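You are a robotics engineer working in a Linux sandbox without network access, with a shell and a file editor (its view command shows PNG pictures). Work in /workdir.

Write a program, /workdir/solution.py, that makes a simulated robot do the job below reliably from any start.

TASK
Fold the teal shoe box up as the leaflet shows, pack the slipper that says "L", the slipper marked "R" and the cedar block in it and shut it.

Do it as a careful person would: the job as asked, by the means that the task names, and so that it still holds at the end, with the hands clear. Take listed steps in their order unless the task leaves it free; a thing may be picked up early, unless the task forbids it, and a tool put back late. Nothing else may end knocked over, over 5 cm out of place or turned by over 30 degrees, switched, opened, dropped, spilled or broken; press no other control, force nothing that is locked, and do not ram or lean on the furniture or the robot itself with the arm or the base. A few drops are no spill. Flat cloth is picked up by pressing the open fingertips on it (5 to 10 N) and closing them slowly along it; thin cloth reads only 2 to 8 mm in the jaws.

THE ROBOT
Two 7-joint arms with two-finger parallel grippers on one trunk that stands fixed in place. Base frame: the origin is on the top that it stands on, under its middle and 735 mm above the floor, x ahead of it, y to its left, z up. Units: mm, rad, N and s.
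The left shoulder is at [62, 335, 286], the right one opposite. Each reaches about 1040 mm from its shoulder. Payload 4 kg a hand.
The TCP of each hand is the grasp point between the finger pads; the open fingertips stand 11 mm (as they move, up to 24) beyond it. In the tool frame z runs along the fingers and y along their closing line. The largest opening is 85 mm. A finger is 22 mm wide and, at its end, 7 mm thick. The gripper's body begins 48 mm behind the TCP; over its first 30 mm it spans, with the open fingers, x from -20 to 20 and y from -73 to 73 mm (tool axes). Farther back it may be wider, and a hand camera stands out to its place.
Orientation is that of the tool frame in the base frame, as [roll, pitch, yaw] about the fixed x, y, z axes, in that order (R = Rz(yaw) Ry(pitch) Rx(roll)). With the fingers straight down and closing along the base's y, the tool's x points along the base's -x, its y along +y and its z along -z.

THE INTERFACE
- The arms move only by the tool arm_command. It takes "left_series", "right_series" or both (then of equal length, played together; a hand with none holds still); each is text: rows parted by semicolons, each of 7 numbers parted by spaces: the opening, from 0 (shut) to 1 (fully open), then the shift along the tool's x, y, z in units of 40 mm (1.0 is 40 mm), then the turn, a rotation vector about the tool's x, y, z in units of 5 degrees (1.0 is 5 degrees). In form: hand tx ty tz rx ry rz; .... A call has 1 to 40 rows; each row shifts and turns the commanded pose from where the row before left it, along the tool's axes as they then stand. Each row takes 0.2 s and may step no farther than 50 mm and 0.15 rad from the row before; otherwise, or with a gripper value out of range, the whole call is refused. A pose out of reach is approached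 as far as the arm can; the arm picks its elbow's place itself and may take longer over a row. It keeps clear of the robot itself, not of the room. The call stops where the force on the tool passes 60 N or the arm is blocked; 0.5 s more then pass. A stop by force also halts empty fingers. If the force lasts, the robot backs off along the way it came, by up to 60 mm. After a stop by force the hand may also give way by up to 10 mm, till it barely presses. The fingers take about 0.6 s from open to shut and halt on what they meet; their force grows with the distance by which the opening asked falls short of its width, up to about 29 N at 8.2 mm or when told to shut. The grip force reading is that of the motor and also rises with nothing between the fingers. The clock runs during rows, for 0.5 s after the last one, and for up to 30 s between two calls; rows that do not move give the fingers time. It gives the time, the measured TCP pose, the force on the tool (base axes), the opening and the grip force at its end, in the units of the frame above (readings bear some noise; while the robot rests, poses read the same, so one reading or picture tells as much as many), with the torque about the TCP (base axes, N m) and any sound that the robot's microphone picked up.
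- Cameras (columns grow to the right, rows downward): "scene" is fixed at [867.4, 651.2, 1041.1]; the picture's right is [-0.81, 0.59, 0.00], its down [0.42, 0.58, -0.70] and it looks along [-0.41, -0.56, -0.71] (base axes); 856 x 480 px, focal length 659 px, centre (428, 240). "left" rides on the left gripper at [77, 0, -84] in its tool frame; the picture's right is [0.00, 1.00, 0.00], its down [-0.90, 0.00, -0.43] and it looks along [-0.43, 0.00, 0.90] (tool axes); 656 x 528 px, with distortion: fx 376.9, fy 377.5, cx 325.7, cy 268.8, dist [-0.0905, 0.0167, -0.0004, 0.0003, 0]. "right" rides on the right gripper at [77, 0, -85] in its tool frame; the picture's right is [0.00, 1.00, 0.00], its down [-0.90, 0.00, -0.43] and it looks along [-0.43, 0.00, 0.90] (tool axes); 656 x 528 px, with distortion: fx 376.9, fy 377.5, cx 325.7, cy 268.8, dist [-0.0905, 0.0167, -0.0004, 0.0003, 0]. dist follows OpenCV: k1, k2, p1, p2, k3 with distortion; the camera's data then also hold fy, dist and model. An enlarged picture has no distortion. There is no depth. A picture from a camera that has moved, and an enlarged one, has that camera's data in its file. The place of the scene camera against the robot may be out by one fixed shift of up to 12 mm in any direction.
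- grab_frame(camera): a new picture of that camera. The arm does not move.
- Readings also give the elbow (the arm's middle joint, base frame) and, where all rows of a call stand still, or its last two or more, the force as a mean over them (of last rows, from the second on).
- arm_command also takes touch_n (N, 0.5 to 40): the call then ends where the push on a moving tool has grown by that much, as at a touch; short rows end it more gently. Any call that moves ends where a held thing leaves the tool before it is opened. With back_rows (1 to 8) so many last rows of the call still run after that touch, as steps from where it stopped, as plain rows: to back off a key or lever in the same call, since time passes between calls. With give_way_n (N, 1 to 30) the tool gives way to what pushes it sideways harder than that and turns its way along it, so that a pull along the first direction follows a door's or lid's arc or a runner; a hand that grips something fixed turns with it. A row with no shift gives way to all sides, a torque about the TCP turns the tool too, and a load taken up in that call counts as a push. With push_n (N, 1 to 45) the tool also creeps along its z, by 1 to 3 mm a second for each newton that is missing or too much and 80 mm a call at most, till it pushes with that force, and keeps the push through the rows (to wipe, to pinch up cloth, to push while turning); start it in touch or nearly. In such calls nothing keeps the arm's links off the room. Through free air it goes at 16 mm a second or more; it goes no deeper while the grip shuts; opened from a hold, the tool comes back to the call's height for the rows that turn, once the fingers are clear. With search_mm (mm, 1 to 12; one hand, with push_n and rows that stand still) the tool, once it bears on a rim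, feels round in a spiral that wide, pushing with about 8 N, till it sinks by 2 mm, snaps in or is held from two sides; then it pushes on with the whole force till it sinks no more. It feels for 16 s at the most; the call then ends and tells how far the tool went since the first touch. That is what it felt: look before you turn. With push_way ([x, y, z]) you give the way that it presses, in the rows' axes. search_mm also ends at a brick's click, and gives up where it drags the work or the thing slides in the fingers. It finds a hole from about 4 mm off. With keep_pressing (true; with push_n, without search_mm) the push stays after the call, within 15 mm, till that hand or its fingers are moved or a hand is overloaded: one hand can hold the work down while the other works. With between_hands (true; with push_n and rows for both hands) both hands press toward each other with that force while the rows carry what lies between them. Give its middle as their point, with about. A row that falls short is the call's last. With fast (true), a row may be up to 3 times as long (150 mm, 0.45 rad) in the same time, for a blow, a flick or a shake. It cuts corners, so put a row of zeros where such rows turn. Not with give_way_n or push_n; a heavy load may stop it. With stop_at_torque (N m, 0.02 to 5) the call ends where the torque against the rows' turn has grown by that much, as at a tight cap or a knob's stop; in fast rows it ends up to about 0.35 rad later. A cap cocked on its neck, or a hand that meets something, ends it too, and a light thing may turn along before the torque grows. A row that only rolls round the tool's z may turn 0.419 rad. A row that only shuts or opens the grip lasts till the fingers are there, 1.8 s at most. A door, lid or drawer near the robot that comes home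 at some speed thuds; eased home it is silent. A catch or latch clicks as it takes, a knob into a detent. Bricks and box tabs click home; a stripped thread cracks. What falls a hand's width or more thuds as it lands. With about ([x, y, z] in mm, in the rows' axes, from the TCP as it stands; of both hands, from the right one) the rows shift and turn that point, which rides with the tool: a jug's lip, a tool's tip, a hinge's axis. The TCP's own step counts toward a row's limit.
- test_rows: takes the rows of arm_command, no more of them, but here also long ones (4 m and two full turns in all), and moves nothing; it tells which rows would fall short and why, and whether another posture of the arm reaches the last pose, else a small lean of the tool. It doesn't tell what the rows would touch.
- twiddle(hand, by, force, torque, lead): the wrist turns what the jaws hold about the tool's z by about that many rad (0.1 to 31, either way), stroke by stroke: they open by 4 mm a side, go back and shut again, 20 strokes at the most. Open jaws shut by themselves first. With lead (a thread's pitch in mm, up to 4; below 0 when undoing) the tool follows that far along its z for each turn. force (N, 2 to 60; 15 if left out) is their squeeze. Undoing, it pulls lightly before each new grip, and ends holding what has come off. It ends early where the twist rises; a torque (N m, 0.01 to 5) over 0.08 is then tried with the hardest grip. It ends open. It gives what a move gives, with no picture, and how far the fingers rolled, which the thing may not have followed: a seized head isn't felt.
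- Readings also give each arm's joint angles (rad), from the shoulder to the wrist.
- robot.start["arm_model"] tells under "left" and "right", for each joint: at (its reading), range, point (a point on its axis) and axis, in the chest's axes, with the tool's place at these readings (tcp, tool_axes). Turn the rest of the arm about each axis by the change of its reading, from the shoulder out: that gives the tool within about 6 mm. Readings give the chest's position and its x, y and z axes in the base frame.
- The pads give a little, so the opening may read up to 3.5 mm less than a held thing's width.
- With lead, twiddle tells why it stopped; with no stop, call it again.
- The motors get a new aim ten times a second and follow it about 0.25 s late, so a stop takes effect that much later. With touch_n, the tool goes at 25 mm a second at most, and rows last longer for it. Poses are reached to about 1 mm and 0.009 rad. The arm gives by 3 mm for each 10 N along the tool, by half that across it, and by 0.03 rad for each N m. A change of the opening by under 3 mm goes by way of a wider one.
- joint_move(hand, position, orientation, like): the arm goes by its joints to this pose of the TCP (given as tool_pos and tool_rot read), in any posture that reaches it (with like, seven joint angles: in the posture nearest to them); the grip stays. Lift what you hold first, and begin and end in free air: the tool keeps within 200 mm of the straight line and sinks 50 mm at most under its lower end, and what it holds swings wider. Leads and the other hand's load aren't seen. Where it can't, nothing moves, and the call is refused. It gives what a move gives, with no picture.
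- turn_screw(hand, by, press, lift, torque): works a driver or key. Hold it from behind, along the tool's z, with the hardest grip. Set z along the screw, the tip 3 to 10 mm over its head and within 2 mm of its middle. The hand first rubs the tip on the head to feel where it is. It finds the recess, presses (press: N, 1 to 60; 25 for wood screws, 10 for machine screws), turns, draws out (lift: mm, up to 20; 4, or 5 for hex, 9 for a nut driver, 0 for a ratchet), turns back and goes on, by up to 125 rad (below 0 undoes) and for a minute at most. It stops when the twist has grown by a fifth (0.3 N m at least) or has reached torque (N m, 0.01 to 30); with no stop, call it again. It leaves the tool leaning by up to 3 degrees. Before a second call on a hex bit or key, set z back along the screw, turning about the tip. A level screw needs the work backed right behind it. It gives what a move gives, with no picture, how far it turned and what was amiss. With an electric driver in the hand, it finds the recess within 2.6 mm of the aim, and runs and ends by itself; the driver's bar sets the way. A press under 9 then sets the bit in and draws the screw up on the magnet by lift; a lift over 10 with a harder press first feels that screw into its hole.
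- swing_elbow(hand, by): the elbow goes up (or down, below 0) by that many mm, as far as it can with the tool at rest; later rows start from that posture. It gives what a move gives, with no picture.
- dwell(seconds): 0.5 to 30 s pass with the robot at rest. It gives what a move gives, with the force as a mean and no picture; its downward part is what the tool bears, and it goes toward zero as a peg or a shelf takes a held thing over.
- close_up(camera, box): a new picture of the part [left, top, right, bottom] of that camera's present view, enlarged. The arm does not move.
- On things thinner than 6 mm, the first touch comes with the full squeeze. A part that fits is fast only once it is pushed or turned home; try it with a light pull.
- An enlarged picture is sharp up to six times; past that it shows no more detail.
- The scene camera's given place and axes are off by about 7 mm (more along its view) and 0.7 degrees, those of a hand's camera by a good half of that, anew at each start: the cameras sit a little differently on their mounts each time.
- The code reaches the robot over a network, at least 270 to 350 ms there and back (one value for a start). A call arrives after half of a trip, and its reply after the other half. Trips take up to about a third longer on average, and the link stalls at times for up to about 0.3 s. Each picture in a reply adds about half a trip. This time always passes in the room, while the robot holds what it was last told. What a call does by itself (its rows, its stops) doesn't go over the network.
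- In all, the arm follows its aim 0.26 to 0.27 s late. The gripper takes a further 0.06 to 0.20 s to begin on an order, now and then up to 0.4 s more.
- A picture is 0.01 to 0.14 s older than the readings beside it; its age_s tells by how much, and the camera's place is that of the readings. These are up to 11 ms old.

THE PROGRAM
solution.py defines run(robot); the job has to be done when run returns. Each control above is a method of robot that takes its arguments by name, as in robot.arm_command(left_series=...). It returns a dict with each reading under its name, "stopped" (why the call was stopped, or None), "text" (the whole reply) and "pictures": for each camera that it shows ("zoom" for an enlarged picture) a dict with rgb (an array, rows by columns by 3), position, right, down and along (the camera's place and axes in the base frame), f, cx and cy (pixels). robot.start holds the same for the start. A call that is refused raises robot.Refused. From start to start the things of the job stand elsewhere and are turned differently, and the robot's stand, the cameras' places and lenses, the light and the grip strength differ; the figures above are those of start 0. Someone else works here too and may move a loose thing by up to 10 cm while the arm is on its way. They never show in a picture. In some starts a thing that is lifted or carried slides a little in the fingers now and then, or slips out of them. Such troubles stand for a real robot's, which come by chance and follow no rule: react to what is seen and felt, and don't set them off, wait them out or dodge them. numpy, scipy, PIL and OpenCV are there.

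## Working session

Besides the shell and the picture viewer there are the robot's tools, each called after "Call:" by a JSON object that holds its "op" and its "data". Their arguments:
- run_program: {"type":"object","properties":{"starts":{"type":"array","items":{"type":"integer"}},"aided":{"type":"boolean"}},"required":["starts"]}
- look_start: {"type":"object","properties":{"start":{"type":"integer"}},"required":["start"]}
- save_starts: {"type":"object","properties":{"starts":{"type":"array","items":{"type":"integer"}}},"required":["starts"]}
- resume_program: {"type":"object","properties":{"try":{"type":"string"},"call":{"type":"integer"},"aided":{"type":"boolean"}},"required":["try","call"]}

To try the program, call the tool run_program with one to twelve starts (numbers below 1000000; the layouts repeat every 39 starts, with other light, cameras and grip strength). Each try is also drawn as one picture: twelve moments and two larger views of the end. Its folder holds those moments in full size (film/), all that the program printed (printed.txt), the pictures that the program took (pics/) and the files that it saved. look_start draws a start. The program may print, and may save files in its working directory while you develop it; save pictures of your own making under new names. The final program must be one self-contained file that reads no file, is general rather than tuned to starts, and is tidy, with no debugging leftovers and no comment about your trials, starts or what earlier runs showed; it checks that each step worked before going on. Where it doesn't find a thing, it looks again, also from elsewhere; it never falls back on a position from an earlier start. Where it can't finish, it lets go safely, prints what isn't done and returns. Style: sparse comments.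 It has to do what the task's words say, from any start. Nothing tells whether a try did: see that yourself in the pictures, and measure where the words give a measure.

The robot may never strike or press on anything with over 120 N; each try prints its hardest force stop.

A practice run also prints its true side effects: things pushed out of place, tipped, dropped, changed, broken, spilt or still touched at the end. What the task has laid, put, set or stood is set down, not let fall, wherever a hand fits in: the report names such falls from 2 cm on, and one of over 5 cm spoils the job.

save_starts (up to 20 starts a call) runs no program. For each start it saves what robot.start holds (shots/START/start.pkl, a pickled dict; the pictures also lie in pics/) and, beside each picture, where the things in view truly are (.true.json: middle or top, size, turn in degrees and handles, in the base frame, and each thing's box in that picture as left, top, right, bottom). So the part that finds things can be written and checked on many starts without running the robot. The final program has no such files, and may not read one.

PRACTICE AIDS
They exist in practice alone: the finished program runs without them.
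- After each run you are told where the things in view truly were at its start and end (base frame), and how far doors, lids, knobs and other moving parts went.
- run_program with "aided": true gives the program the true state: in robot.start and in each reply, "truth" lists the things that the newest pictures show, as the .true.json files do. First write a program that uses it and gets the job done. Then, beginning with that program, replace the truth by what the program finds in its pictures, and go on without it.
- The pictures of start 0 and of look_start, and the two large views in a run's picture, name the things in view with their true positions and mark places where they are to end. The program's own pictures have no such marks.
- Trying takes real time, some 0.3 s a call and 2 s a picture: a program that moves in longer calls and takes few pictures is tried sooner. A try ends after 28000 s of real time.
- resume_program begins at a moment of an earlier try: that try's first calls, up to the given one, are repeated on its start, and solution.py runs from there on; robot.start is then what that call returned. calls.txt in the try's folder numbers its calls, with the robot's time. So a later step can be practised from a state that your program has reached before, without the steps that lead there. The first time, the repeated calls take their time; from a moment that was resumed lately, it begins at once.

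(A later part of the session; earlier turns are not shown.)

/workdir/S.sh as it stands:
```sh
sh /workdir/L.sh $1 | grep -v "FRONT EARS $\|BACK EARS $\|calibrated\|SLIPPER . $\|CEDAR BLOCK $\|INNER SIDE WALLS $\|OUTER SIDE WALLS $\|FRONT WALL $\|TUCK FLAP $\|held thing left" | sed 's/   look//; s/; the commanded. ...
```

```bash
cd /workdir; cat mk.py; cat T.sh K.sh P.sh
```

```text
"""mk.py [RUN CALL] [extra.py...]: builds the development solution.py; mk.py final: the plain one."""
import sys,glob,pickle,os
os.chdir('/workdir'); a=sys.argv[1:]
src=''.join(open(f).read() for f in sorted(glob.glob('src/*.py')))
if a[:1]!=['final']:
    extra=[x for x in a if x.endswith('.py')]; a=[x for x in a if x not in extra]; res=None
    if a:
        d=glob.glob(f'runs/{int(a[0]):03d}_*'+(f't{a[2]}' if a[2:] else ''))[0]; S=pickle.load(open(d+'/snaps.pkl','rb')); res=(int(a[1]),S[int(a[1])]); print(d)
    src+=f'\nRESUME = {res!r}\n'+open('dev/wrap.py').read()+''.join(open(x).read() for x in extra)
open('solution.py','w').write(src); compile(src,'s','exec')
# T.sh run start from to
d=$(ls -d /workdir/runs/*$1_start$2); awk -v a=$3 -v b=$4 '/^[0-9]/{n=$1} n>=a && n<=b && !/^==/' $d/trace.txt | sed 's/  */ /g; s/\[ /[/g; s/arm_c //; s/enter,enter/enter/; s/^\([0-9]*\) [0-9]*s /\1 /; s/; the commanded pose.*//; s/the force on the tool changed by as much as was asked/touch/' | cut -c1-200
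for d in $(ls -dt /workdir/runs/* | head -${1:-1}); do echo "== $d"; sed -n '/SLIPPER L/,$p' $d/log.txt | grep -v ">> " | sed 's/ @.*//; s/ err([^)]*)//; s/ [a-z]*[+-]=[-0-9/]*//g; s/array//g; s/  */ /g; s/stray .* in box/stray/' | cut -c1-190; done
sh /workdir/S.sh $1 | grep -v " s0.9[0-9] \| s1.00 \|heard: click, click$\|survey\|SHUTTING THE LID $\|SIDE WALLS $" | cut -c1-170
```

```bash
cd /workdir && cat src/a_core.py src/b_arm.py src/c_blank.py
```

```text
"""Folds the shoe box, packs the two slippers and the cedar block, and shuts the lid."""
import itertools
import re
from collections import namedtuple
from contextlib import suppress
from functools import cached_property

import cv2
import numpy as np
from scipy.ndimage import map_coordinates
from scipy.optimize import least_squares
from scipy.spatial.distance import cdist
from scipy.spatial.transform import Rotation

EX, EY, EZ = np.eye(3)
HANDS = ('left', 'right')
SIDES = (1, -1)
STROKE = 85.0

Pose = namedtuple('Pose', 'p R gap')


class Failed(Exception):
    pass


# ---------------------------------------------------------------- geometry

def vec(*values):
    return np.array(values, float)


def unit(v):
    return np.asarray(v, float) / np.linalg.norm(v)


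def cos(deg):
    return np.cos(np.radians(deg))


def sin(deg):
    return np.sin(np.radians(deg))


def bearing(v):
    return float(np.degrees(np.arctan2(v[1], v[0])))


def wrap(deg):
    return (deg + 180) % 360 - 180


def turn(axis, deg):
    x, y, z = axis
    cross = np.array([[0, -z, y], [z, 0, -x], [-y, x, 0]])
    return np.eye(3) + sin(deg) * cross + (1 - cos(deg)) * (cross @ cross)


def rotvec(R):
    return Rotation.from_matrix(R).as_rotvec()


def other(hand):
    return HANDS[hand == 'left']


def hand_at(side):
    return HANDS[side < 0]


def tip_length(gap):
    return np.interp(gap, np.linspace(0, STROKE, 5), [24.5, 24.3, 22.3, 18, 11])


def attitude(camera, lean=0, toward=0):
    """Fingers down with the camera at that bearing, then the wrist leant toward another bearing."""
    return turn(turn(EZ, toward) @ EY, lean) @ turn(EZ, camera) @ np.diag([1.0, -1, -1])


def tip_at(point, R, gap=0, offset=(0, 0, 0)):
    """The pose that puts the fingertips' middle, or a point offset from it, on this point."""
    return Pose(point - R @ (offset + EZ * tip_length(gap)), R, gap)


def tip_of(pose):
    return pose.p + pose.R[:, 2] * tip_length(pose.gap)


def moved(pose, by=(0, 0, 0), gap=None):
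    return Pose(pose.p + by, pose.R, pose.gap if gap is None else gap)


def raised(pose, height):
    return moved(pose, EZ * (height - tip_of(pose)[2]))


def above(pose, height):
    return raised(pose, max(height, tip_of(pose)[2]))


def drawn_back(pose, by, gap=None):
    return moved(pose, -by * pose.R[:, 2], gap)


def swung(pose, pivot, deg):
    R = turn(EY, deg)
    return Pose(pivot + R @ (pose.p - pivot), R @ pose.R, pose.gap)


def steps_between(a, b, step, swing):
    angle = np.arccos(np.clip(((a.R * b.R).sum() - 1) / 2, -1, 1))
    far = max(np.linalg.norm(b.p - a.p) / step, angle / swing)
    return max(1, int(np.ceil(far - 1e-6)))


def blend(a, b, n):
    spin = rotvec(a.R.T @ b.R)
    return [Pose(a.p + (b.p - a.p) * t, a.R @ Rotation.from_rotvec(spin * t).as_matrix(), b.gap)
            for t in np.arange(1, n + 1) / n]


def densify(path, step, swing):
    return path[:1] + [pose for a, b in zip(path, path[1:]) for pose in blend(a, b, steps_between(a, b, step, swing))]


def sketch(path):
    """The path in a few evenly spread poses."""
    kept = path[:1]
    for pose in densify(path, 30, 0.12):
        if steps_between(kept[-1], pose, 45, 0.2) > 1:
            kept.append(pose)
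    return kept + path[-1:]


class Place:
    """Where a thing stands; maps its own frame to the base frame."""

    def __init__(self, x, y, angle, z=0, slope=0):
        self.c, self.angle, self.R = vec(x, y, z), float(angle), turn(EZ, angle) @ turn(EY, slope)

    def __call__(self, what):
        if isinstance(what, Place):
            place = Place(0, 0, self.angle + what.angle)
            place.c, place.R = self(what.c), self.R @ what.R
            return place
        if isinstance(what, Pose):
            return Pose(self(what.p), self.R @ what.R, what.gap)
        if isinstance(what, list):
            return [self(item) for item in what]
        return what @ self.R.T + self.c

    def local(self, what):
        if isinstance(what, Pose):
            return Pose(self.local(what.p), self.R.T @ what.R, what.gap)
        return (what - self.c) @ self.R

    def apart(self, place):
        return np.linalg.norm(place.c - self.c) + 2 * abs(wrap(place.angle - self.angle))

    def toward(self, place, share):
        x, y, _ = self.c + share * (place.c - self.c)
        return Place(x, y, self.angle + share * wrap(place.angle - self.angle))


WORLD, TABLE = Place(0, 0, 0), Place(300, 0, 0)


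# ---------------------------------------------------------------- arms

# Balls (x, y, z, radius) in the tool frame that cover the hand, its camera and the wrist.
HAND_BALLS = np.array([
    [0, 0, -112, 46], [70, 0, -100, 30], [0, 38, -66, 25], [0, -38, -66, 25],
    [0, 0, -170, 45], [0, 0, -240, 45], [0, 0, -309, 55],
    [0, 20, -40, 20], [0, -20, -40, 20], [0, 0, -12, 15], [0, 0, 12, 13]], float)
LINK_RADII = vec(55, 62, 72, 58, 48, 48, 48)
RADII = np.r_[LINK_RADII, HAND_BALLS[:, 3]]
BULKY = len(RADII) - 4
WRIST = 309.5
ROWS = 40
POST = np.array([[0, 0, z, 55 if z < 120 else 25] for z in range(30, 900, 30)], float)
COLUMNS = np.array([[60, 330 * s, z, 50] for s in SIDES for z in range(20, 300, 45)], float)
FIXTURES = np.vstack([POST, COLUMNS])
FEET, FOOT_RADIUS = FIXTURES[FIXTURES[:, 2] < 40, :2], 50


class Arm:
    """Kinematics of one arm, worked out for many postures at once."""

    def __init__(self, start, hand):
        model, chest = start['arm_model'][hand], np.array(start['chest position'])
        self.at, self.range = np.array(model['at']), np.array(model['range'])
        self.points = np.array(model['point']) + chest
        self.axes = np.array([unit(a) for a in model['axis']])
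        self.cross = np.array([np.cross(np.eye(3), a) for a in self.axes])
        self.tcp = np.array(model['tcp']) + chest
        self.tool = Rotation.from_matrix(np.array(model['tool_axes']).T).as_matrix()
        self.shoulder = vec(*self.points[0, :2], self.points[1, 2])

    def forward(self, q):
        d = (q - self.at)[:, :, None, None]
        joints = np.eye(3) + np.sin(d) * self.cross + (1 - np.cos(d)) * (self.cross @ self.cross)
        R, shift = np.eye(3), np.zeros(3)
        points, axes = np.empty((2, len(q), 7, 3))
        for i in range(7):
            points[:, i], axes[:, i] = R @ self.points[i] + shift, R @ self.axes[i]
            R = R @ joints[:, i]
            shift = points[:, i] - R @ self.points[i]
        return R @ self.tcp + shift, R @ self.tool, points, axes

    def inverse(self, q, p, R, rounds):
        for _ in range(rounds):
            tcp, tool, points, axes = self.forward(q)
            twist = 0.5 * np.cross(tool, R, axis=1).sum(2)
            error = np.hstack([(p - tcp) / 300, twist])
            J = np.concatenate([np.cross(axes, tcp[:, None] - points) / 300, axes], 2)
            step = (J @ np.linalg.solve(J.transpose(0, 2, 1) @ J + 1e-4 * np.eye(6), error[..., None]))[..., 0]
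            q = q + step / np.maximum(1, np.abs(step).max(1, keepdims=True) / 0.4)
        return q, np.abs(error).max(1)

    def balls(self, q):
        tcp, tool, points, _ = self.forward(q)
        shoulder, elbow, wrist = points[:, [1]], points[:, [3]], points[:, [5]]
        upper = shoulder + (elbow - shoulder) * vec(0.55, 0.78, 1)[:, None]
        lower = elbow + (wrist - elbow) * vec(0.2, 0.4, 0.6, 0.8)[:, None]
        centres = np.concatenate([upper, lower, tcp[:, None] + HAND_BALLS[:, :3] @ tool.transpose(0, 2, 1)], 1)
        return np.dstack([centres, np.tile(RADII, (len(q), 1))])

    def in_reach(self, path):
        far = [np.linalg.norm(pose.p - WRIST * pose.R[:, 2] - self.shoulder) for pose in path]
        return min(far) > 250 and max(far) < 730

    def follow(self, q, paths):
        """For each start posture and path: its slack to the joint limits (rad), its balls and its last posture."""
        slack, balls = np.full(len(q), 9.0), []
        for i in range(max(map(len, paths))):
            poses = [path[min(i, len(path) - 1)] for path in paths]
            q, error = self.inverse(q, np.array([a.p for a in poses]), np.array([a.R for a in poses]), 4)
            balls.append(self.balls(q))
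            room = np.minimum(q - self.range[:, 0], self.range[:, 1] - q)
            room[:, 3] = np.minimum(2 * room[:, 3], 0.6 * (q[:, 3] - 0.2))
            elbow = (balls[-1][:, 2, 2] - 250) / 400
            slack = np.minimum.reduce([slack, room.min(1), elbow, np.where(error > 0.01, -1, 9)])
        return slack, np.stack(balls, 1), q

    def postures(self, paths):
        """The best elbow-up posture to begin each path in, with its slack and its balls."""
        seeds = []
        for path, swivel in itertools.product(paths, (0, -0.6, 0.6)):
            reach = path[0].p - WRIST * path[0].R[:, 2] - self.shoulder
            seeds.append([np.radians(bearing(reach)) * self.axes[0, 2] + 0.8 * swivel, 0.5, swivel, 1.7, 0, 0.9, 0])
        q, tries = np.array(seeds), [path for path in paths for _ in range(3)]
        p, R = np.array([path[0].p for path in tries]), np.array([path[0].R for path in tries])
        off = self.forward(q)[1].transpose(0, 2, 1) @ R
        q[:, 6] = np.arctan2(off[:, 1, 0] - off[:, 0, 1], off[:, 0, 0] + off[:, 1, 1]) * (self.axes[6] @ self.tool[:, 2])
        q = (self.inverse(q, p, R, 12)[0] + np.pi) % (2 * np.pi) - np.pi
        slack, balls, _ = self.follow(q, tries)
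        merit = np.minimum(slack, 0.4) + balls[:, 0, 2, 2] / 2000
        best = merit.reshape(-1, 3).argmax(1) + 3 * np.arange(len(paths))
        return q[best], slack[best], balls[best]


def clearance(balls, others):
    """Least gap between two sets of balls."""
    a, b = balls.reshape(-1, 4), others.reshape(-1, 4)
    return (cdist(a[:, :3], b[:, :3]) - a[:, 3:] - b[:, 3]).min()


class Rig:
    """Moves the arms through absolute poses and keeps the latest readings."""

    def __init__(self, robot):
        self.robot = robot
        self.arm = {hand: Arm(robot.start, hand) for hand in HANDS}
        self.pose, self.force, self.joints, self.clicks = {}, {}, {}, 0
        self.read(robot.start)
        self.aim = {hand: moved(pose, gap=min(pose.gap, STROKE)) for hand, pose in self.pose.items()}
        self.unsure = set()

    def read(self, reply):
        for hand in HANDS:
            R = Rotation.from_euler('xyz', reply[hand + '_tool_rot']).as_matrix()
            self.pose[hand] = Pose(vec(*reply[hand + '_tool_pos']), R, reply[hand + '_width'])
            self.force[hand] = vec(*reply[hand + '_contact_force'])
            self.joints[hand] = vec(*reply[hand + '_joint angles'])
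        self.clicks += sum(sounds.count('click') for sounds in re.findall('heard:.*', reply.get('text', '')))
        return reply

    def balls(self, hand):
        return self.arm[hand].balls(self.joints[hand][None])[0]

    def tip(self, hand):
        return tip_of(self.pose[hand])

    def play(self, paths, step=40, swing=0.13, carrying=False, **options):
        """Runs each hand through its poses, in step with the other; returns why it stopped short, or None."""
        rows = {hand: [self.aim[hand]] for hand in paths}
        for i in range(max(map(len, paths.values()))):
            goal = {hand: path[min(i, len(path) - 1)] for hand, path in paths.items()}
            n = max(steps_between(rows[hand][-1], goal[hand], step, swing) for hand in paths)
            for hand in paths:
                rows[hand] += blend(rows[hand][-1], goal[hand], n)
        count = max(map(len, rows.values())) - 1
        series = {hand + '_series': '; '.join(map(self.row, poses, poses[1:ROWS + 1])) for hand, poses in rows.items()}
        reply = self.read(self.robot.arm_command(**series, **options))
        stopped = '; '.join(re.findall('.*out of reach.*', reply['text'])) or reply['stopped']
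        at_row = re.search(r'row (\d+)', stopped or '')
        done = min(int(at_row.group(1)) if at_row else ROWS, count)
        for hand in paths:
            self.aim[hand] = self.aim_after(hand, rows[hand][done], stopped, options)
        if stopped and (carrying or 'left the tool' not in stopped):
            return stopped
        if done == count and not stopped:
            return None
        return self.play({hand: poses[done + (not stopped):] for hand, poses in rows.items()}, step, swing, carrying, **options)

    @staticmethod
    def row(a, b):
        values = [np.clip(b.gap / STROKE, 0, 1), *(a.R.T @ (b.p - a.p) / 40), *(np.degrees(rotvec(a.R.T @ b.R)) / 5)]
        return ' '.join(f'{v:.5f}' for v in values)

    def aim_after(self, hand, asked, stopped, options):
        """The pose that the next rows count from; in free air it is drawn toward the measured one."""
        pose = self.pose[hand]
        if stopped or 'push_n' in options:
            self.unsure.add(hand)
        if stopped:
            return moved(pose, gap=asked.gap)
        if 'push_n' in options:
            way = asked.R @ options['push_way']
            give = 0.15 * (1 + options['push_way'][2] ** 2) * max(0, -self.force[hand] @ way)
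            return moved(asked, way * ((pose.p - asked.p) @ way + give))
        free = np.linalg.norm(self.force[hand]) < 2.5 and np.linalg.norm(pose.p - asked.p) < 15
        return moved(asked, 0.35 * free * (pose.p - asked.p))

    def move(self, hand, *path, **options):
        return self.play({hand: list(path)}, **options)

    def grip(self, gap, *hands):
        """Sets the openings and returns the narrowest that came of it."""
        self.play({hand: [moved(self.aim[hand], gap=gap)] * 2 for hand in hands})
        return min(self.pose[hand].gap for hand in hands)

    def push(self, hand, way, newtons, path=None, keep=False):
        way = [float(v) for v in self.aim[hand].R.T @ way]
        return self.move(hand, *(path or [self.aim[hand]] * 5), push_n=newtons, push_way=way, keep_pressing=keep)

    def jump(self, hand, pose, posture):
        """Goes to the pose by the joints; returns whether it got there."""
        try:
            reply = self.robot.joint_move(hand=hand, position=pose.p.tolist(), like=posture.tolist(),
                                          orientation=Rotation.from_matrix(pose.R).as_euler('xyz').tolist())
        except self.robot.Refused:
            return False
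        stopped = self.read(reply)['stopped']
        self.unsure.discard(hand)
        self.aim[hand] = self.aim_after(hand, moved(pose, gap=self.aim[hand].gap), stopped, {})
        return not stopped


# ---------------------------------------------------------------- the blank

# The box's frame: x toward the front wall, z up. Each panel has its parent, a point on its crease,
# the way it lies from that crease when flat, and its outline. Folding the box up turns each by +90 degrees.
HALF_DEPTH, HALF_WIDTH, HEIGHT, CARD = 74.0, 108.0, 73.0, 3.0
EAR_CREASE, WING_CREASE, LID_DEPTH, FLAP_DEPTH = 105.0, 97.5, 145.0, 70.0
Panel = namedtuple('Panel', 'parent pivot axis outline')


def mirrored(half):
    return half + [(x, -y) for x, y in half[::-1]]


def at_height(outline, z):
    return np.array([(x, y, z) for x, y in outline], float)


def cut_blank():
    panels = {
        'base': (None, (0, 0), (1, 0), mirrored([(74, 108), (-74, 108)])),
        'front': ('base', (74, 0), (1, 0), mirrored([(136, 2), (139, 8), (147, 11), (147, 106), (74, 106)])),
        'back': ('base', (-74, 0), (-1, 0), mirrored([(-74, 106), (-147, 106)])),
        'lid': ('back', (-147, 0), (-1, 0), mirrored([(-147, 99), (-292, 99)])),
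        'flap': ('lid', (-292, 0), (-1, 0), mirrored([(-292, 93), (-342, 93), (-356, 87), (-362, 73)]))}
    ear = [(144, 105), (141, 150), (127, 175), (81, 175), (77, 171), (77, 105)]
    for s in SIDES:
        for name, parent, crease, outline in (
                ('front ear', 'front', 105, ear),
                ('back ear', 'back', 105, [(-x, y) for x, y in ear[::-1]]),
                ('outer', 'base', 108, [(75, 108), (75, 181), (-75, 181), (-75, 108)]),
                ('top', ('outer', s), 181, [(71, 181), (71, 188), (-71, 188), (-71, 181)]),
                ('inner', ('top', s), 188, [(70.5, 188), (68, 260), (53, 260), (52, 263), (26, 263), (25, 260), (-25, 260),
                                            (-26, 263), (-52, 263), (-53, 260), (-68, 260), (-70.5, 188)]),
                ('wing', 'lid', 97.5, [(-149, 97.5), (-155, 118), (-165, 130), (-178, 141), (-212, 161), (-263, 161),
                                       (-285, 100), (-285, 97.5)])):
            panels[name, s] = (parent, (0, s * crease), (0, s), [(x, s * y) for x, y in outline][::s])
    return {name: Panel(parent, vec(*pivot, CARD / 2), np.cross(vec(*way, 0), EZ), at_height(outline, CARD / 2))
            for name, (parent, pivot, way, outline) in panels.items()}


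PANELS = cut_blank()


def fold(angles):
    """Each panel's rotation and shift in the box's frame at these crease angles."""
    frames = {'base': (np.eye(3), np.zeros(3))}
    for name, panel in PANELS.items():
        if panel.parent:
            R, shift = frames[panel.parent]
            own = R @ turn(panel.axis, angles.get(name, 0))
            frames[name] = own, shift + (R - own) @ panel.pivot
    return frames


def outlines(angles):
    return [PANELS[name].outline @ R.T + shift for name, (R, shift) in fold(angles).items()]


def edge_weights(faces, spacing):
    """The matrix that turns the faces' corners into points along their edges, and the face of each point."""
    rows, owners, first = [], [], 0
    corners = np.eye(sum(map(len, faces)))
    for k, face in enumerate(faces):
        for i, j in enumerate(np.roll(range(len(face)), -1)):
            n = int(np.linalg.norm(face[j] - face[i]) / spacing) + 1
            t = (np.arange(n)[:, None] + 0.5) / n
            rows.append((1 - t) * corners[first + i] + t * corners[first + j])
            owners += [k] * n
        first += len(face)
    return np.vstack(rows), np.array(owners)


def scatter(faces):
    """Points on the edges of the faces and within them."""
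    weights, owners = edge_weights(faces, 35)
    edge = weights @ np.vstack(faces)
    middles = np.array([face.mean(0) for face in faces])
    return np.vstack([*faces, edge, (edge + middles[owners])[::3] / 2, middles])


def slipper_faces():
    sole = mirrored([(76, 5), (74, 14), (69, 22), (58, 28), (40, 30), (15, 28), (2, 23), (-10, 19), (-55, 20),
                     (-66, 17), (-73, 10), (-76, 3)])
    arch = [(32, 0.2), (31, 0.55), (20, 0.88), (0, 1), (-20, 0.88), (-31, 0.55), (-32, 0.2)]
    strap = [np.array([(20, y, 33 * z), (51, y, 25 * z), (51, v, 25 * w), (20, v, 33 * w)])
             for (y, z), (v, w) in zip(arch, arch[1:])]
    return [at_height(sole, 5)] + strap


def block_faces():
    low, high = (at_height(mirrored([(30, 15), (-30, 15)]), z) for z in (1, 16))
    return [high] + [np.array([low[i - 1], low[i], high[i], high[i - 1]]) for i in range(4)]


Shape = namedtuple('Shape', 'colour faces')
BLANK, SLIPPER, BLOCK = Shape('teal', outlines({})), Shape('black', slipper_faces()), Shape('cedar', block_faces())
```

```bash
cd /workdir && cat src/d_see.py src/e_plan.py
```

```text
# ---------------------------------------------------------------- seeing

SPHERE = np.array([unit(v) for v in itertools.product((-1, 0, 1), repeat=3) if any(v)])
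BRIDGED = {'teal': 7, 'black': 13, 'cedar': 4}
MOUNT_ERROR = vec(5, 5, 5, 0.5, 0.5, 0.5)


def paint(shape, polygons):
    mask = np.zeros(shape, np.uint8)
    for polygon in polygons:
        cv2.fillPoly(mask, [np.int32(np.clip(polygon, -5000, 5000) * 8)], 1, shift=3)
    return mask


def disc(pixels):
    size = 2 * int(pixels / 2) + 1
    return cv2.getStructuringElement(cv2.MORPH_ELLIPSE, (size, size))


class View:
    """One picture: its camera, its colour masks, and the pixels that the robot leaves open."""

    def __init__(self, picture, error, blockers, target):
        self.error, self.target = error, target
        self.origin = vec(*picture['position'])
        self.axes = np.array([picture[axis] for axis in ('right', 'down', 'along')]).T
        self.focal = vec(picture['f'], picture.get('fy', picture['f']))
        self.centre = vec(picture['cx'], picture['cy']) - 0.5
        self.grain = np.linalg.norm(target - self.origin) / self.focal[0]
        rgb = np.float32(picture['rgb'])
        if picture.get('dist') is not None:
            lens = np.vstack([np.c_[np.diag(self.focal), self.centre], EZ])
            rgb = cv2.undistort(rgb, lens, vec(*picture['dist']))
        rgb = cv2.GaussianBlur(rgb, (0, 0), 0.8) + 8
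        few = rgb[::4, ::4].reshape(-1, 3)
        plain = few[few[:, 1] / few[:, 0] <= max(1.2, (few[:, 1] / few[:, 0]).min())]
        rgb /= np.median(plain[plain[:, 1] >= np.percentile(plain[:, 1], 60)], axis=0)
        self.light = rgb.max(2)
        green, blue = np.log(rgb[..., 1] / rgb[..., 0]), np.log(rgb[..., 2] / rgb[..., 0])
        masks = {'teal': (green > 0.22) & (blue < green + 0.35),
                 'black': (self.light < 0.42) & (np.abs(green) < 0.22),
                 'cedar': (green < -0.22) & (blue > 2.3 * green)}
        self.masks = {colour: self.bridge(np.uint8(mask), colour) for colour, mask in masks.items()}
        hulls = [cv2.convexHull(np.float32(self.pixels(cloud)))[:, 0] for cloud in blockers
                 if ((cloud - self.origin) @ self.axes[:, 2]).max() > 10]
        self.open = 1 - paint(self.light.shape, hulls)
        self.fields = {}

    def bridge(self, mask, colour):
        return cv2.morphologyEx(mask, cv2.MORPH_CLOSE, disc(BRIDGED[colour] / self.grain))

    def pixels(self, points):
        local = ((points - self.origin) @ self.axes - self.error[:3])
        local = local + np.cross(local, np.radians(self.error[3:]))
        return local[..., :2] / np.maximum(local[..., 2:], 5) * self.focal + self.centre

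    def sample(self, image, points, outside=0.0):
        return map_coordinates(image, np.moveaxis(self.pixels(points), -1, 0)[::-1], float, order=1, cval=outside)

    def draw(self, faces):
        corners = self.pixels(np.vstack(faces))
        return paint(self.light.shape, np.split(corners, np.cumsum([len(face) for face in faces[:-1]])))

    def without(self, mask, margin):
        self.open &= 1 - cv2.dilate(mask, disc(margin))
        return self

    def evidence(self, colour):
        return (2 * np.float32(self.masks[colour]) - 1) * self.open

    def support(self, colour, faces):
        """The area (mm²) of the faces that shows their colour, less the area that shows another."""
        seen = self.draw(faces) & self.open
        return (2 * cv2.countNonZero(seen & self.masks[colour]) - cv2.countNonZero(seen)) * self.grain ** 2

    def rim(self, colour, faces, weights, owners):
        """Of the points along the edges, those on the visible silhouette, each with its step to the visible side."""
        points = weights @ np.vstack(faces)
        normals = np.array([unit(np.cross(face, np.roll(face, -1, 0)).sum(0)) for face in faces])[owners]
        rays = self.origin - points
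        facing = (normals * rays).sum(1) / np.linalg.norm(rays, axis=1)
        inner = cv2.erode(self.bridge(self.draw(faces), colour), disc(5))
        keep = (self.sample(self.open & (1 - inner), points) > 0.99) & (np.abs(facing) > 0.12)
        return weights[keep], (normals * np.sign(facing)[:, None] * CARD / 2)[keep]

    def offsets(self, colour, points):
        """How far (mm) each point lies outside the patches of that colour."""
        if colour not in self.fields:
            mask = self.masks[colour]
            field = cv2.distanceTransform(1 - mask, cv2.DIST_L2, 5) - cv2.distanceTransform(mask, cv2.DIST_L2, 5)
            self.fields[colour] = cv2.GaussianBlur(np.clip(field - 0.5 * np.sign(field), -999, 999), (0, 0), 1)
        at = self.pixels(points).T[::-1]
        return map_coordinates(self.fields[colour], at, float, order=1, mode='nearest') * self.grain


def support(views, colour, faces):
    return sum(view.support(colour, faces) for view in views)


def fit(views, colour, model, guess, spread, reaches=(8, 4, 2)):
    """Adjusts the model's values till its silhouette lies on the colour's edges; also gives the share that does."""
    weights, owners = edge_weights(model(guess), 7)
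    change = np.zeros(len(guess))

    def offsets(change):
        corners = np.vstack(model(guess + spread * change))
        return np.concatenate([view.offsets(colour, picks @ corners + steps) for view, (picks, steps) in zip(views, rims)])

    def misfit(change, reach):
        off = offsets(change)
        return np.r_[0.3 * off / np.hypot(1, off / reach), change]

    for reach in reaches:
        faces = model(guess + spread * change)
        rims = [view.rim(colour, faces, weights, owners) for view in views]
        change = least_squares(misfit, change, args=(reach,), max_nfev=12, ftol=1e-3).x
    off = offsets(change)
    return guess + spread * change, (np.abs(off) < 3).sum() / max(len(off), 15)


def spot(views, shape, count, grid, plane=TABLE, size=(450, 900)):
    """Rough places of flat things of that shape, each with its score, found in the views as laid onto the plane."""
    xs, ys = (np.arange(-s, s, grid) for s in size)
    table = plane(np.stack(np.broadcast_arrays(xs[None], ys[:, None], np.vstack(shape.faces)[:, 2].mean()), -1))
    votes = sum(view.sample(view.evidence(shape.colour), table) for view in views)
    ground = np.float32(votes / np.maximum(1, sum(view.sample(view.open, table) for view in views)))
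    half = int((np.linalg.norm(np.vstack(shape.faces), axis=1).max() + 20) / grid)
    ground = np.pad(ground, half)
    angles, scores = np.arange(-180, 180, 6), []
    for angle in angles:
        inside = paint((2 * half + 1,) * 2, [face[:, :2] / grid + half for face in Place(0, 0, angle)(shape.faces)])
        around = cv2.dilate(inside, disc(32 / grid)) - inside
        template = np.float32(inside / inside.sum() - around / around.sum()) / 2
        scores.append(cv2.matchTemplate(ground, template, cv2.TM_CCORR))
    best, which, found = np.max(scores, 0), np.argmax(scores, 0), []
    for _ in range(count):
        row, column = np.unravel_index(best.argmax(), best.shape)
        found.append((best[row, column], plane(Place(xs[column], ys[row], angles[which[row, column]]))))
        cv2.circle(best, (int(column), int(row)), int(55 / grid), -1, -1)
    return found


def pinpoint(views, shape, rough, freedoms=3):
    """The exact place of a thing: within its plane, or with five freedoms also in height and slope."""
    values, share = fit(views, shape.colour, lambda v: rough(Place(*v))(shape.faces), np.zeros(freedoms), 10)
    return rough(Place(*values)), share


class Eyes:
    """Takes views, with each camera's mount error as far as it is known."""

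    def __init__(self, rig):
        self.rig = rig
        self.errors = {camera: np.zeros(6) for camera in HANDS + ('scene',)}

    def blockers(self, camera):
        balls, clouds = [FIXTURES], []
        for hand, pose in self.rig.pose.items():
            arm = self.rig.balls(hand)
            balls += [arm[:len(LINK_RADII)] if hand == camera else arm, [(arm[0] + [*self.rig.arm[hand].shoulder, 60]) / 2]]
            gap, tip = pose.gap / 2, tip_length(pose.gap)
            sections = (14, (gap - 3, gap + 15), tip + 2), (23, (gap - 3, gap + 34), tip - 42), (24, (0, 80), -55)
            finger = np.array([(x * s, y, z) for s in SIDES for x, ys, z in sections for y in ys])
            clouds += [pose.p + (finger * vec(1, s, 1)) @ pose.R.T for s in SIDES]
        return clouds + [ball[:3] + (ball[3] + 14) * SPHERE for ball in np.vstack(balls)]

    def view(self, camera, target):
        picture = self.rig.robot.grab_frame(camera=camera)['pictures'][camera]
        return View(picture, self.errors[camera], self.blockers(camera), target)

    def calibrate(self, views, place):
        """Finds the hand cameras' mount errors together with the place of the flat blank."""
        def model(values):
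            for hand, error in zip(HANDS, values[3:].reshape(2, 6)):
                self.errors[hand][:] = error
            return Place(*values[:3])(BLANK.faces)

        guess = np.r_[place.c[:2], place.angle, np.zeros(12)]
        values, share = fit(views, 'teal', model, guess, np.r_[30, 30, 10, MOUNT_ERROR, MOUNT_ERROR], (30, 15, 6, 3, 2))
        return Place(*values[:3]), share


# ---------------------------------------------------------------- planning

Choice = namedtuple('Choice', 'hand key strokes posture merit balls')
Way = namedtuple('Way', 'poses by_rows room balls')
GOOD, FAIR = 0.2, 0.12


class Role(dict):
    """What one hand has to do: lists of strokes, any of which would serve, the preferred ones first."""

    def __init__(self, ways=(), hands=HANDS):
        super().__init__(ways)
        self.hands = hands

    @cached_property
    def sketches(self):
        return {key: sketch(sum(strokes, [])) for key, strokes in self.items()}


class Planner:
    """Shares out roles between the hands and brings the hands to where their roles begin."""

    def __init__(self, rig):
        self.rig = rig
        self.span = (0, 0)
        self.widen(COLUMNS, 105)
        for hand in HANDS:
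            self.widen(rig.balls(hand), 60)

    def widen(self, points, margin):
        """The arms keep within the width of the room that is known to be free."""
        self.span = min(self.span[0], points[:, 1].min() - margin), max(self.span[1], points[:, 1].max() + margin)

    def room(self, balls, obstacles):
        return min(clearance(balls, obstacles), (balls[..., 1] - balls[..., 3]).min() - self.span[0],
                   self.span[1] - (balls[..., 1] + balls[..., 3]).max())

    def options(self, hand, role, place, obstacles):
        arm = self.rig.arm[hand]
        paths = {key: place(poses) for key, poses in role.sketches.items()}
        ranked = [(rank, key) for rank, key in enumerate(role) if hand in role.hands and arm.in_reach(paths[key])]
        if not ranked:
            return []
        found = []
        for (rank, key), posture, slack, balls in zip(ranked, *arm.postures([paths[key] for _, key in ranked])):
            merit = min(slack, self.room(balls[:, :BULKY], obstacles) / 80, 1.5 * GOOD)
            across = max(0, (-np.sign(arm.shoulder[1]) * balls[..., 1]).max() - 200)
            merit -= 0.05 * rank / len(role) + 0.004 * np.abs(posture - self.rig.joints[hand]).max() + min(across / 1000, 0.07)
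            found.append(Choice(hand, key, role[key], posture, merit, balls))
        return sorted(found, key=lambda choice: -choice.merit)

    def cast(self, variants, place, obstacles=FIXTURES, hands=HANDS):
        """The best merit among the variants (of one role or two), with a choice for each role."""
        best = (-9, None)
        for roles, hand in itertools.product(variants, hands):
            firsts = self.options(hand, roles[0], place, obstacles)
            if not firsts or firsts[0].merit < best[0]:
                continue
            if len(roles) == 1:
                best = (firsts[0].merit, firsts[:1])
                continue
            for a, b in itertools.product(firsts, self.options(other(hand), roles[1], place, obstacles)):
                bonus = 0.05 * (a.merit + b.merit - 0.5)
                if min(a.merit, b.merit) + bonus > best[0]:
                    merit = min(a.merit, b.merit, (clearance(a.balls, b.balls) - 6) / 80) + bonus
                    best = max(best, (merit, [a, b]), key=lambda found: found[0])
        return best

    def route(self, hand, a, b, posture, bulge):
        """A way between two poses on which the wrist winds as it must to end in that posture."""
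        q = self.rig.joints[hand]
        n = int(max(np.abs(posture - q).max() / 0.4, np.linalg.norm(b.p - a.p) / 130, np.linalg.norm(bulge) / 40)) + 1
        t = np.arange(1, n)[:, None] / n
        tools = self.rig.arm[hand].forward(q + (posture - q) * t)[1]
        return [a] + [Pose(p, R, b.gap) for p, R in zip(a.p + (b.p - a.p) * t + bulge * sin(180 * t), tools)] + [b]

    def way(self, choice, place, obstacles, partner):
        """The lowest clear way to the choice's first pose, by rows if these leave the arm fit for its strokes."""
        hand, path = choice.hand, place(sketch(sum(choice.strokes, [])))
        arm, here, start = self.rig.arm[hand], self.rig.aim[hand], self.rig.joints[hand]
        around = np.vstack([obstacles, self.rig.balls(other(hand))])
        enough = min(20, self.room(self.rig.balls(hand), around), self.room(choice.balls[0], obstacles)) - 3
        ways, outward, beside = [], EY * np.sign(arm.shoulder[1]), np.vstack([FIXTURES, partner])
        at_best = min(choice.merit, self.room(choice.balls[:, :BULKY], beside) / 80)
        for height, bulge in ((0, 0 * EX), (240, 0 * EX), (330, 0 * EX), (240, 110 * EX), (240, 90 * outward), (330, 180 * EX)):
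            up, over = above(here, height), above(path[0], height)
            poses = self.route(hand, up, over, choice.posture, bulge) + path[:1]
            (slack,), (balls,), q = arm.follow(start[None], [densify([here] + poses, 45, 0.3)])
            (later,), (working,), _ = arm.follow(q, [path])
            merit = min(later, self.room(working[:, :BULKY], beside) / 80)
            if slack > 0 and merit > min(FAIR, at_best - 0.05):
                ways.append(Way(poses, True, self.room(balls, around) - enough, balls))
                if ways[-1].room >= 0:
                    return ways[-1]
        for first, last in itertools.product((330, 240, 170), repeat=2):
            up, over = above(here, first), above(path[0], last)
            slack, _, ends = arm.follow(np.array([start, choice.posture]), [blend(here, up, 3), blend(path[0], over, 3)])
            balls = arm.balls(np.vstack([np.linspace(*ends, 14), choice.posture]))
            room = min(0, self.room(balls, around) - enough) - 8 - 40 * (slack < 0).sum()
            ways.append(Way([up, over, path[0]], False, room, balls))
        return max(ways, key=lambda way: way.room)

    def travel(self, choice, way):
        rig, hand = self.rig, choice.hand
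        up, over, there = way.poses[0], way.poses[-2], way.poses[-1]
        if way.by_rows:
            rig.move(hand, *way.poses, step=48, swing=0.148)
        else:
            rig.move(hand, up, step=48)
            if rig.jump(hand, over, choice.posture) or rig.jump(hand, there, choice.posture):
                rig.move(hand, there, step=48)

    def arrive(self, choice, pose):
        rig, hand = self.rig, choice.hand
        near = steps_between(rig.pose[hand], pose, 6, 0.05) == 1
        if (not near or hand in rig.unsure) and not rig.jump(hand, pose, rig.joints[hand] if near else choice.posture) and not near:
            raise Failed(f'the {hand} hand cannot get to its place')
        if abs(rig.pose[hand].gap - pose.gap) > 3:
            rig.grip(pose.gap, hand)

    def park(self, hand, obstacles, needed):
        """Takes the hand out of the room that the other arm needs."""
        y, gap = self.rig.arm[hand].shoulder[1], self.rig.aim[hand].gap
        stands = (400, 150, 340), (400, 0, 340), (330, 0, 340), (300, 250, 340), (200, 300, 340), (580, 0, 340), (370, 20, 520)
        role = Role({(x, dy, camera): [[tip_at(vec(x, y + np.sign(y) * dy, z), attitude(camera), gap)]]
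                     for x, dy, z in stands for camera in (0, 90, -90)})
        avoid = np.vstack([obstacles, needed.reshape(-1, 4) + (0, 0, 0, 30)])
        self.enter(self.cast([[role]], WORLD, avoid, [hand])[1], WORLD, obstacles, busy=True)

    def enter(self, choices, place, obstacles, busy=False):
        """Brings the hands to their first poses; a hand that is not busy makes way if need be."""
        def way(choice):
            partner = [c.balls.reshape(-1, 4) for c in choices if c is not choice] or [FIXTURES]
            return self.way(choice, place, obstacles, self.rig.balls(other(choice.hand)) if busy else partner[0])

        if not choices:
            raise Failed('it is out of reach')
        idle = other(choices[0].hand)
        if len(choices) == 1 and not busy and clearance(choices[0].balls, self.rig.balls(idle)) < 50:
            self.park(idle, obstacles, choices[0].balls)
        ways = {choice.hand: way(choice) for choice in choices}
        if (len(ways) == 2 and all(w.by_rows and w.room >= 0 for w in ways.values())
                and clearance(*(w.balls for w in ways.values())) > 15):
            self.rig.play({hand: densify([self.rig.aim[hand]] + w.poses, 47, 0.145)[1:] for hand, w in ways.items()}, 48, 0.148)
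        else:
            first, *rest = sorted(choices, key=lambda choice: -ways[choice.hand].room)
            if not busy and clearance(ways[first.hand].balls[1:], self.rig.balls(other(first.hand))) < 15:
                self.park(other(first.hand), obstacles, ways[first.hand].balls)
            for choice in [first] + rest:
                self.travel(choice, way(choice))
        for choice in choices:
            self.arrive(choice, place(choice.strokes[0][0]))
```

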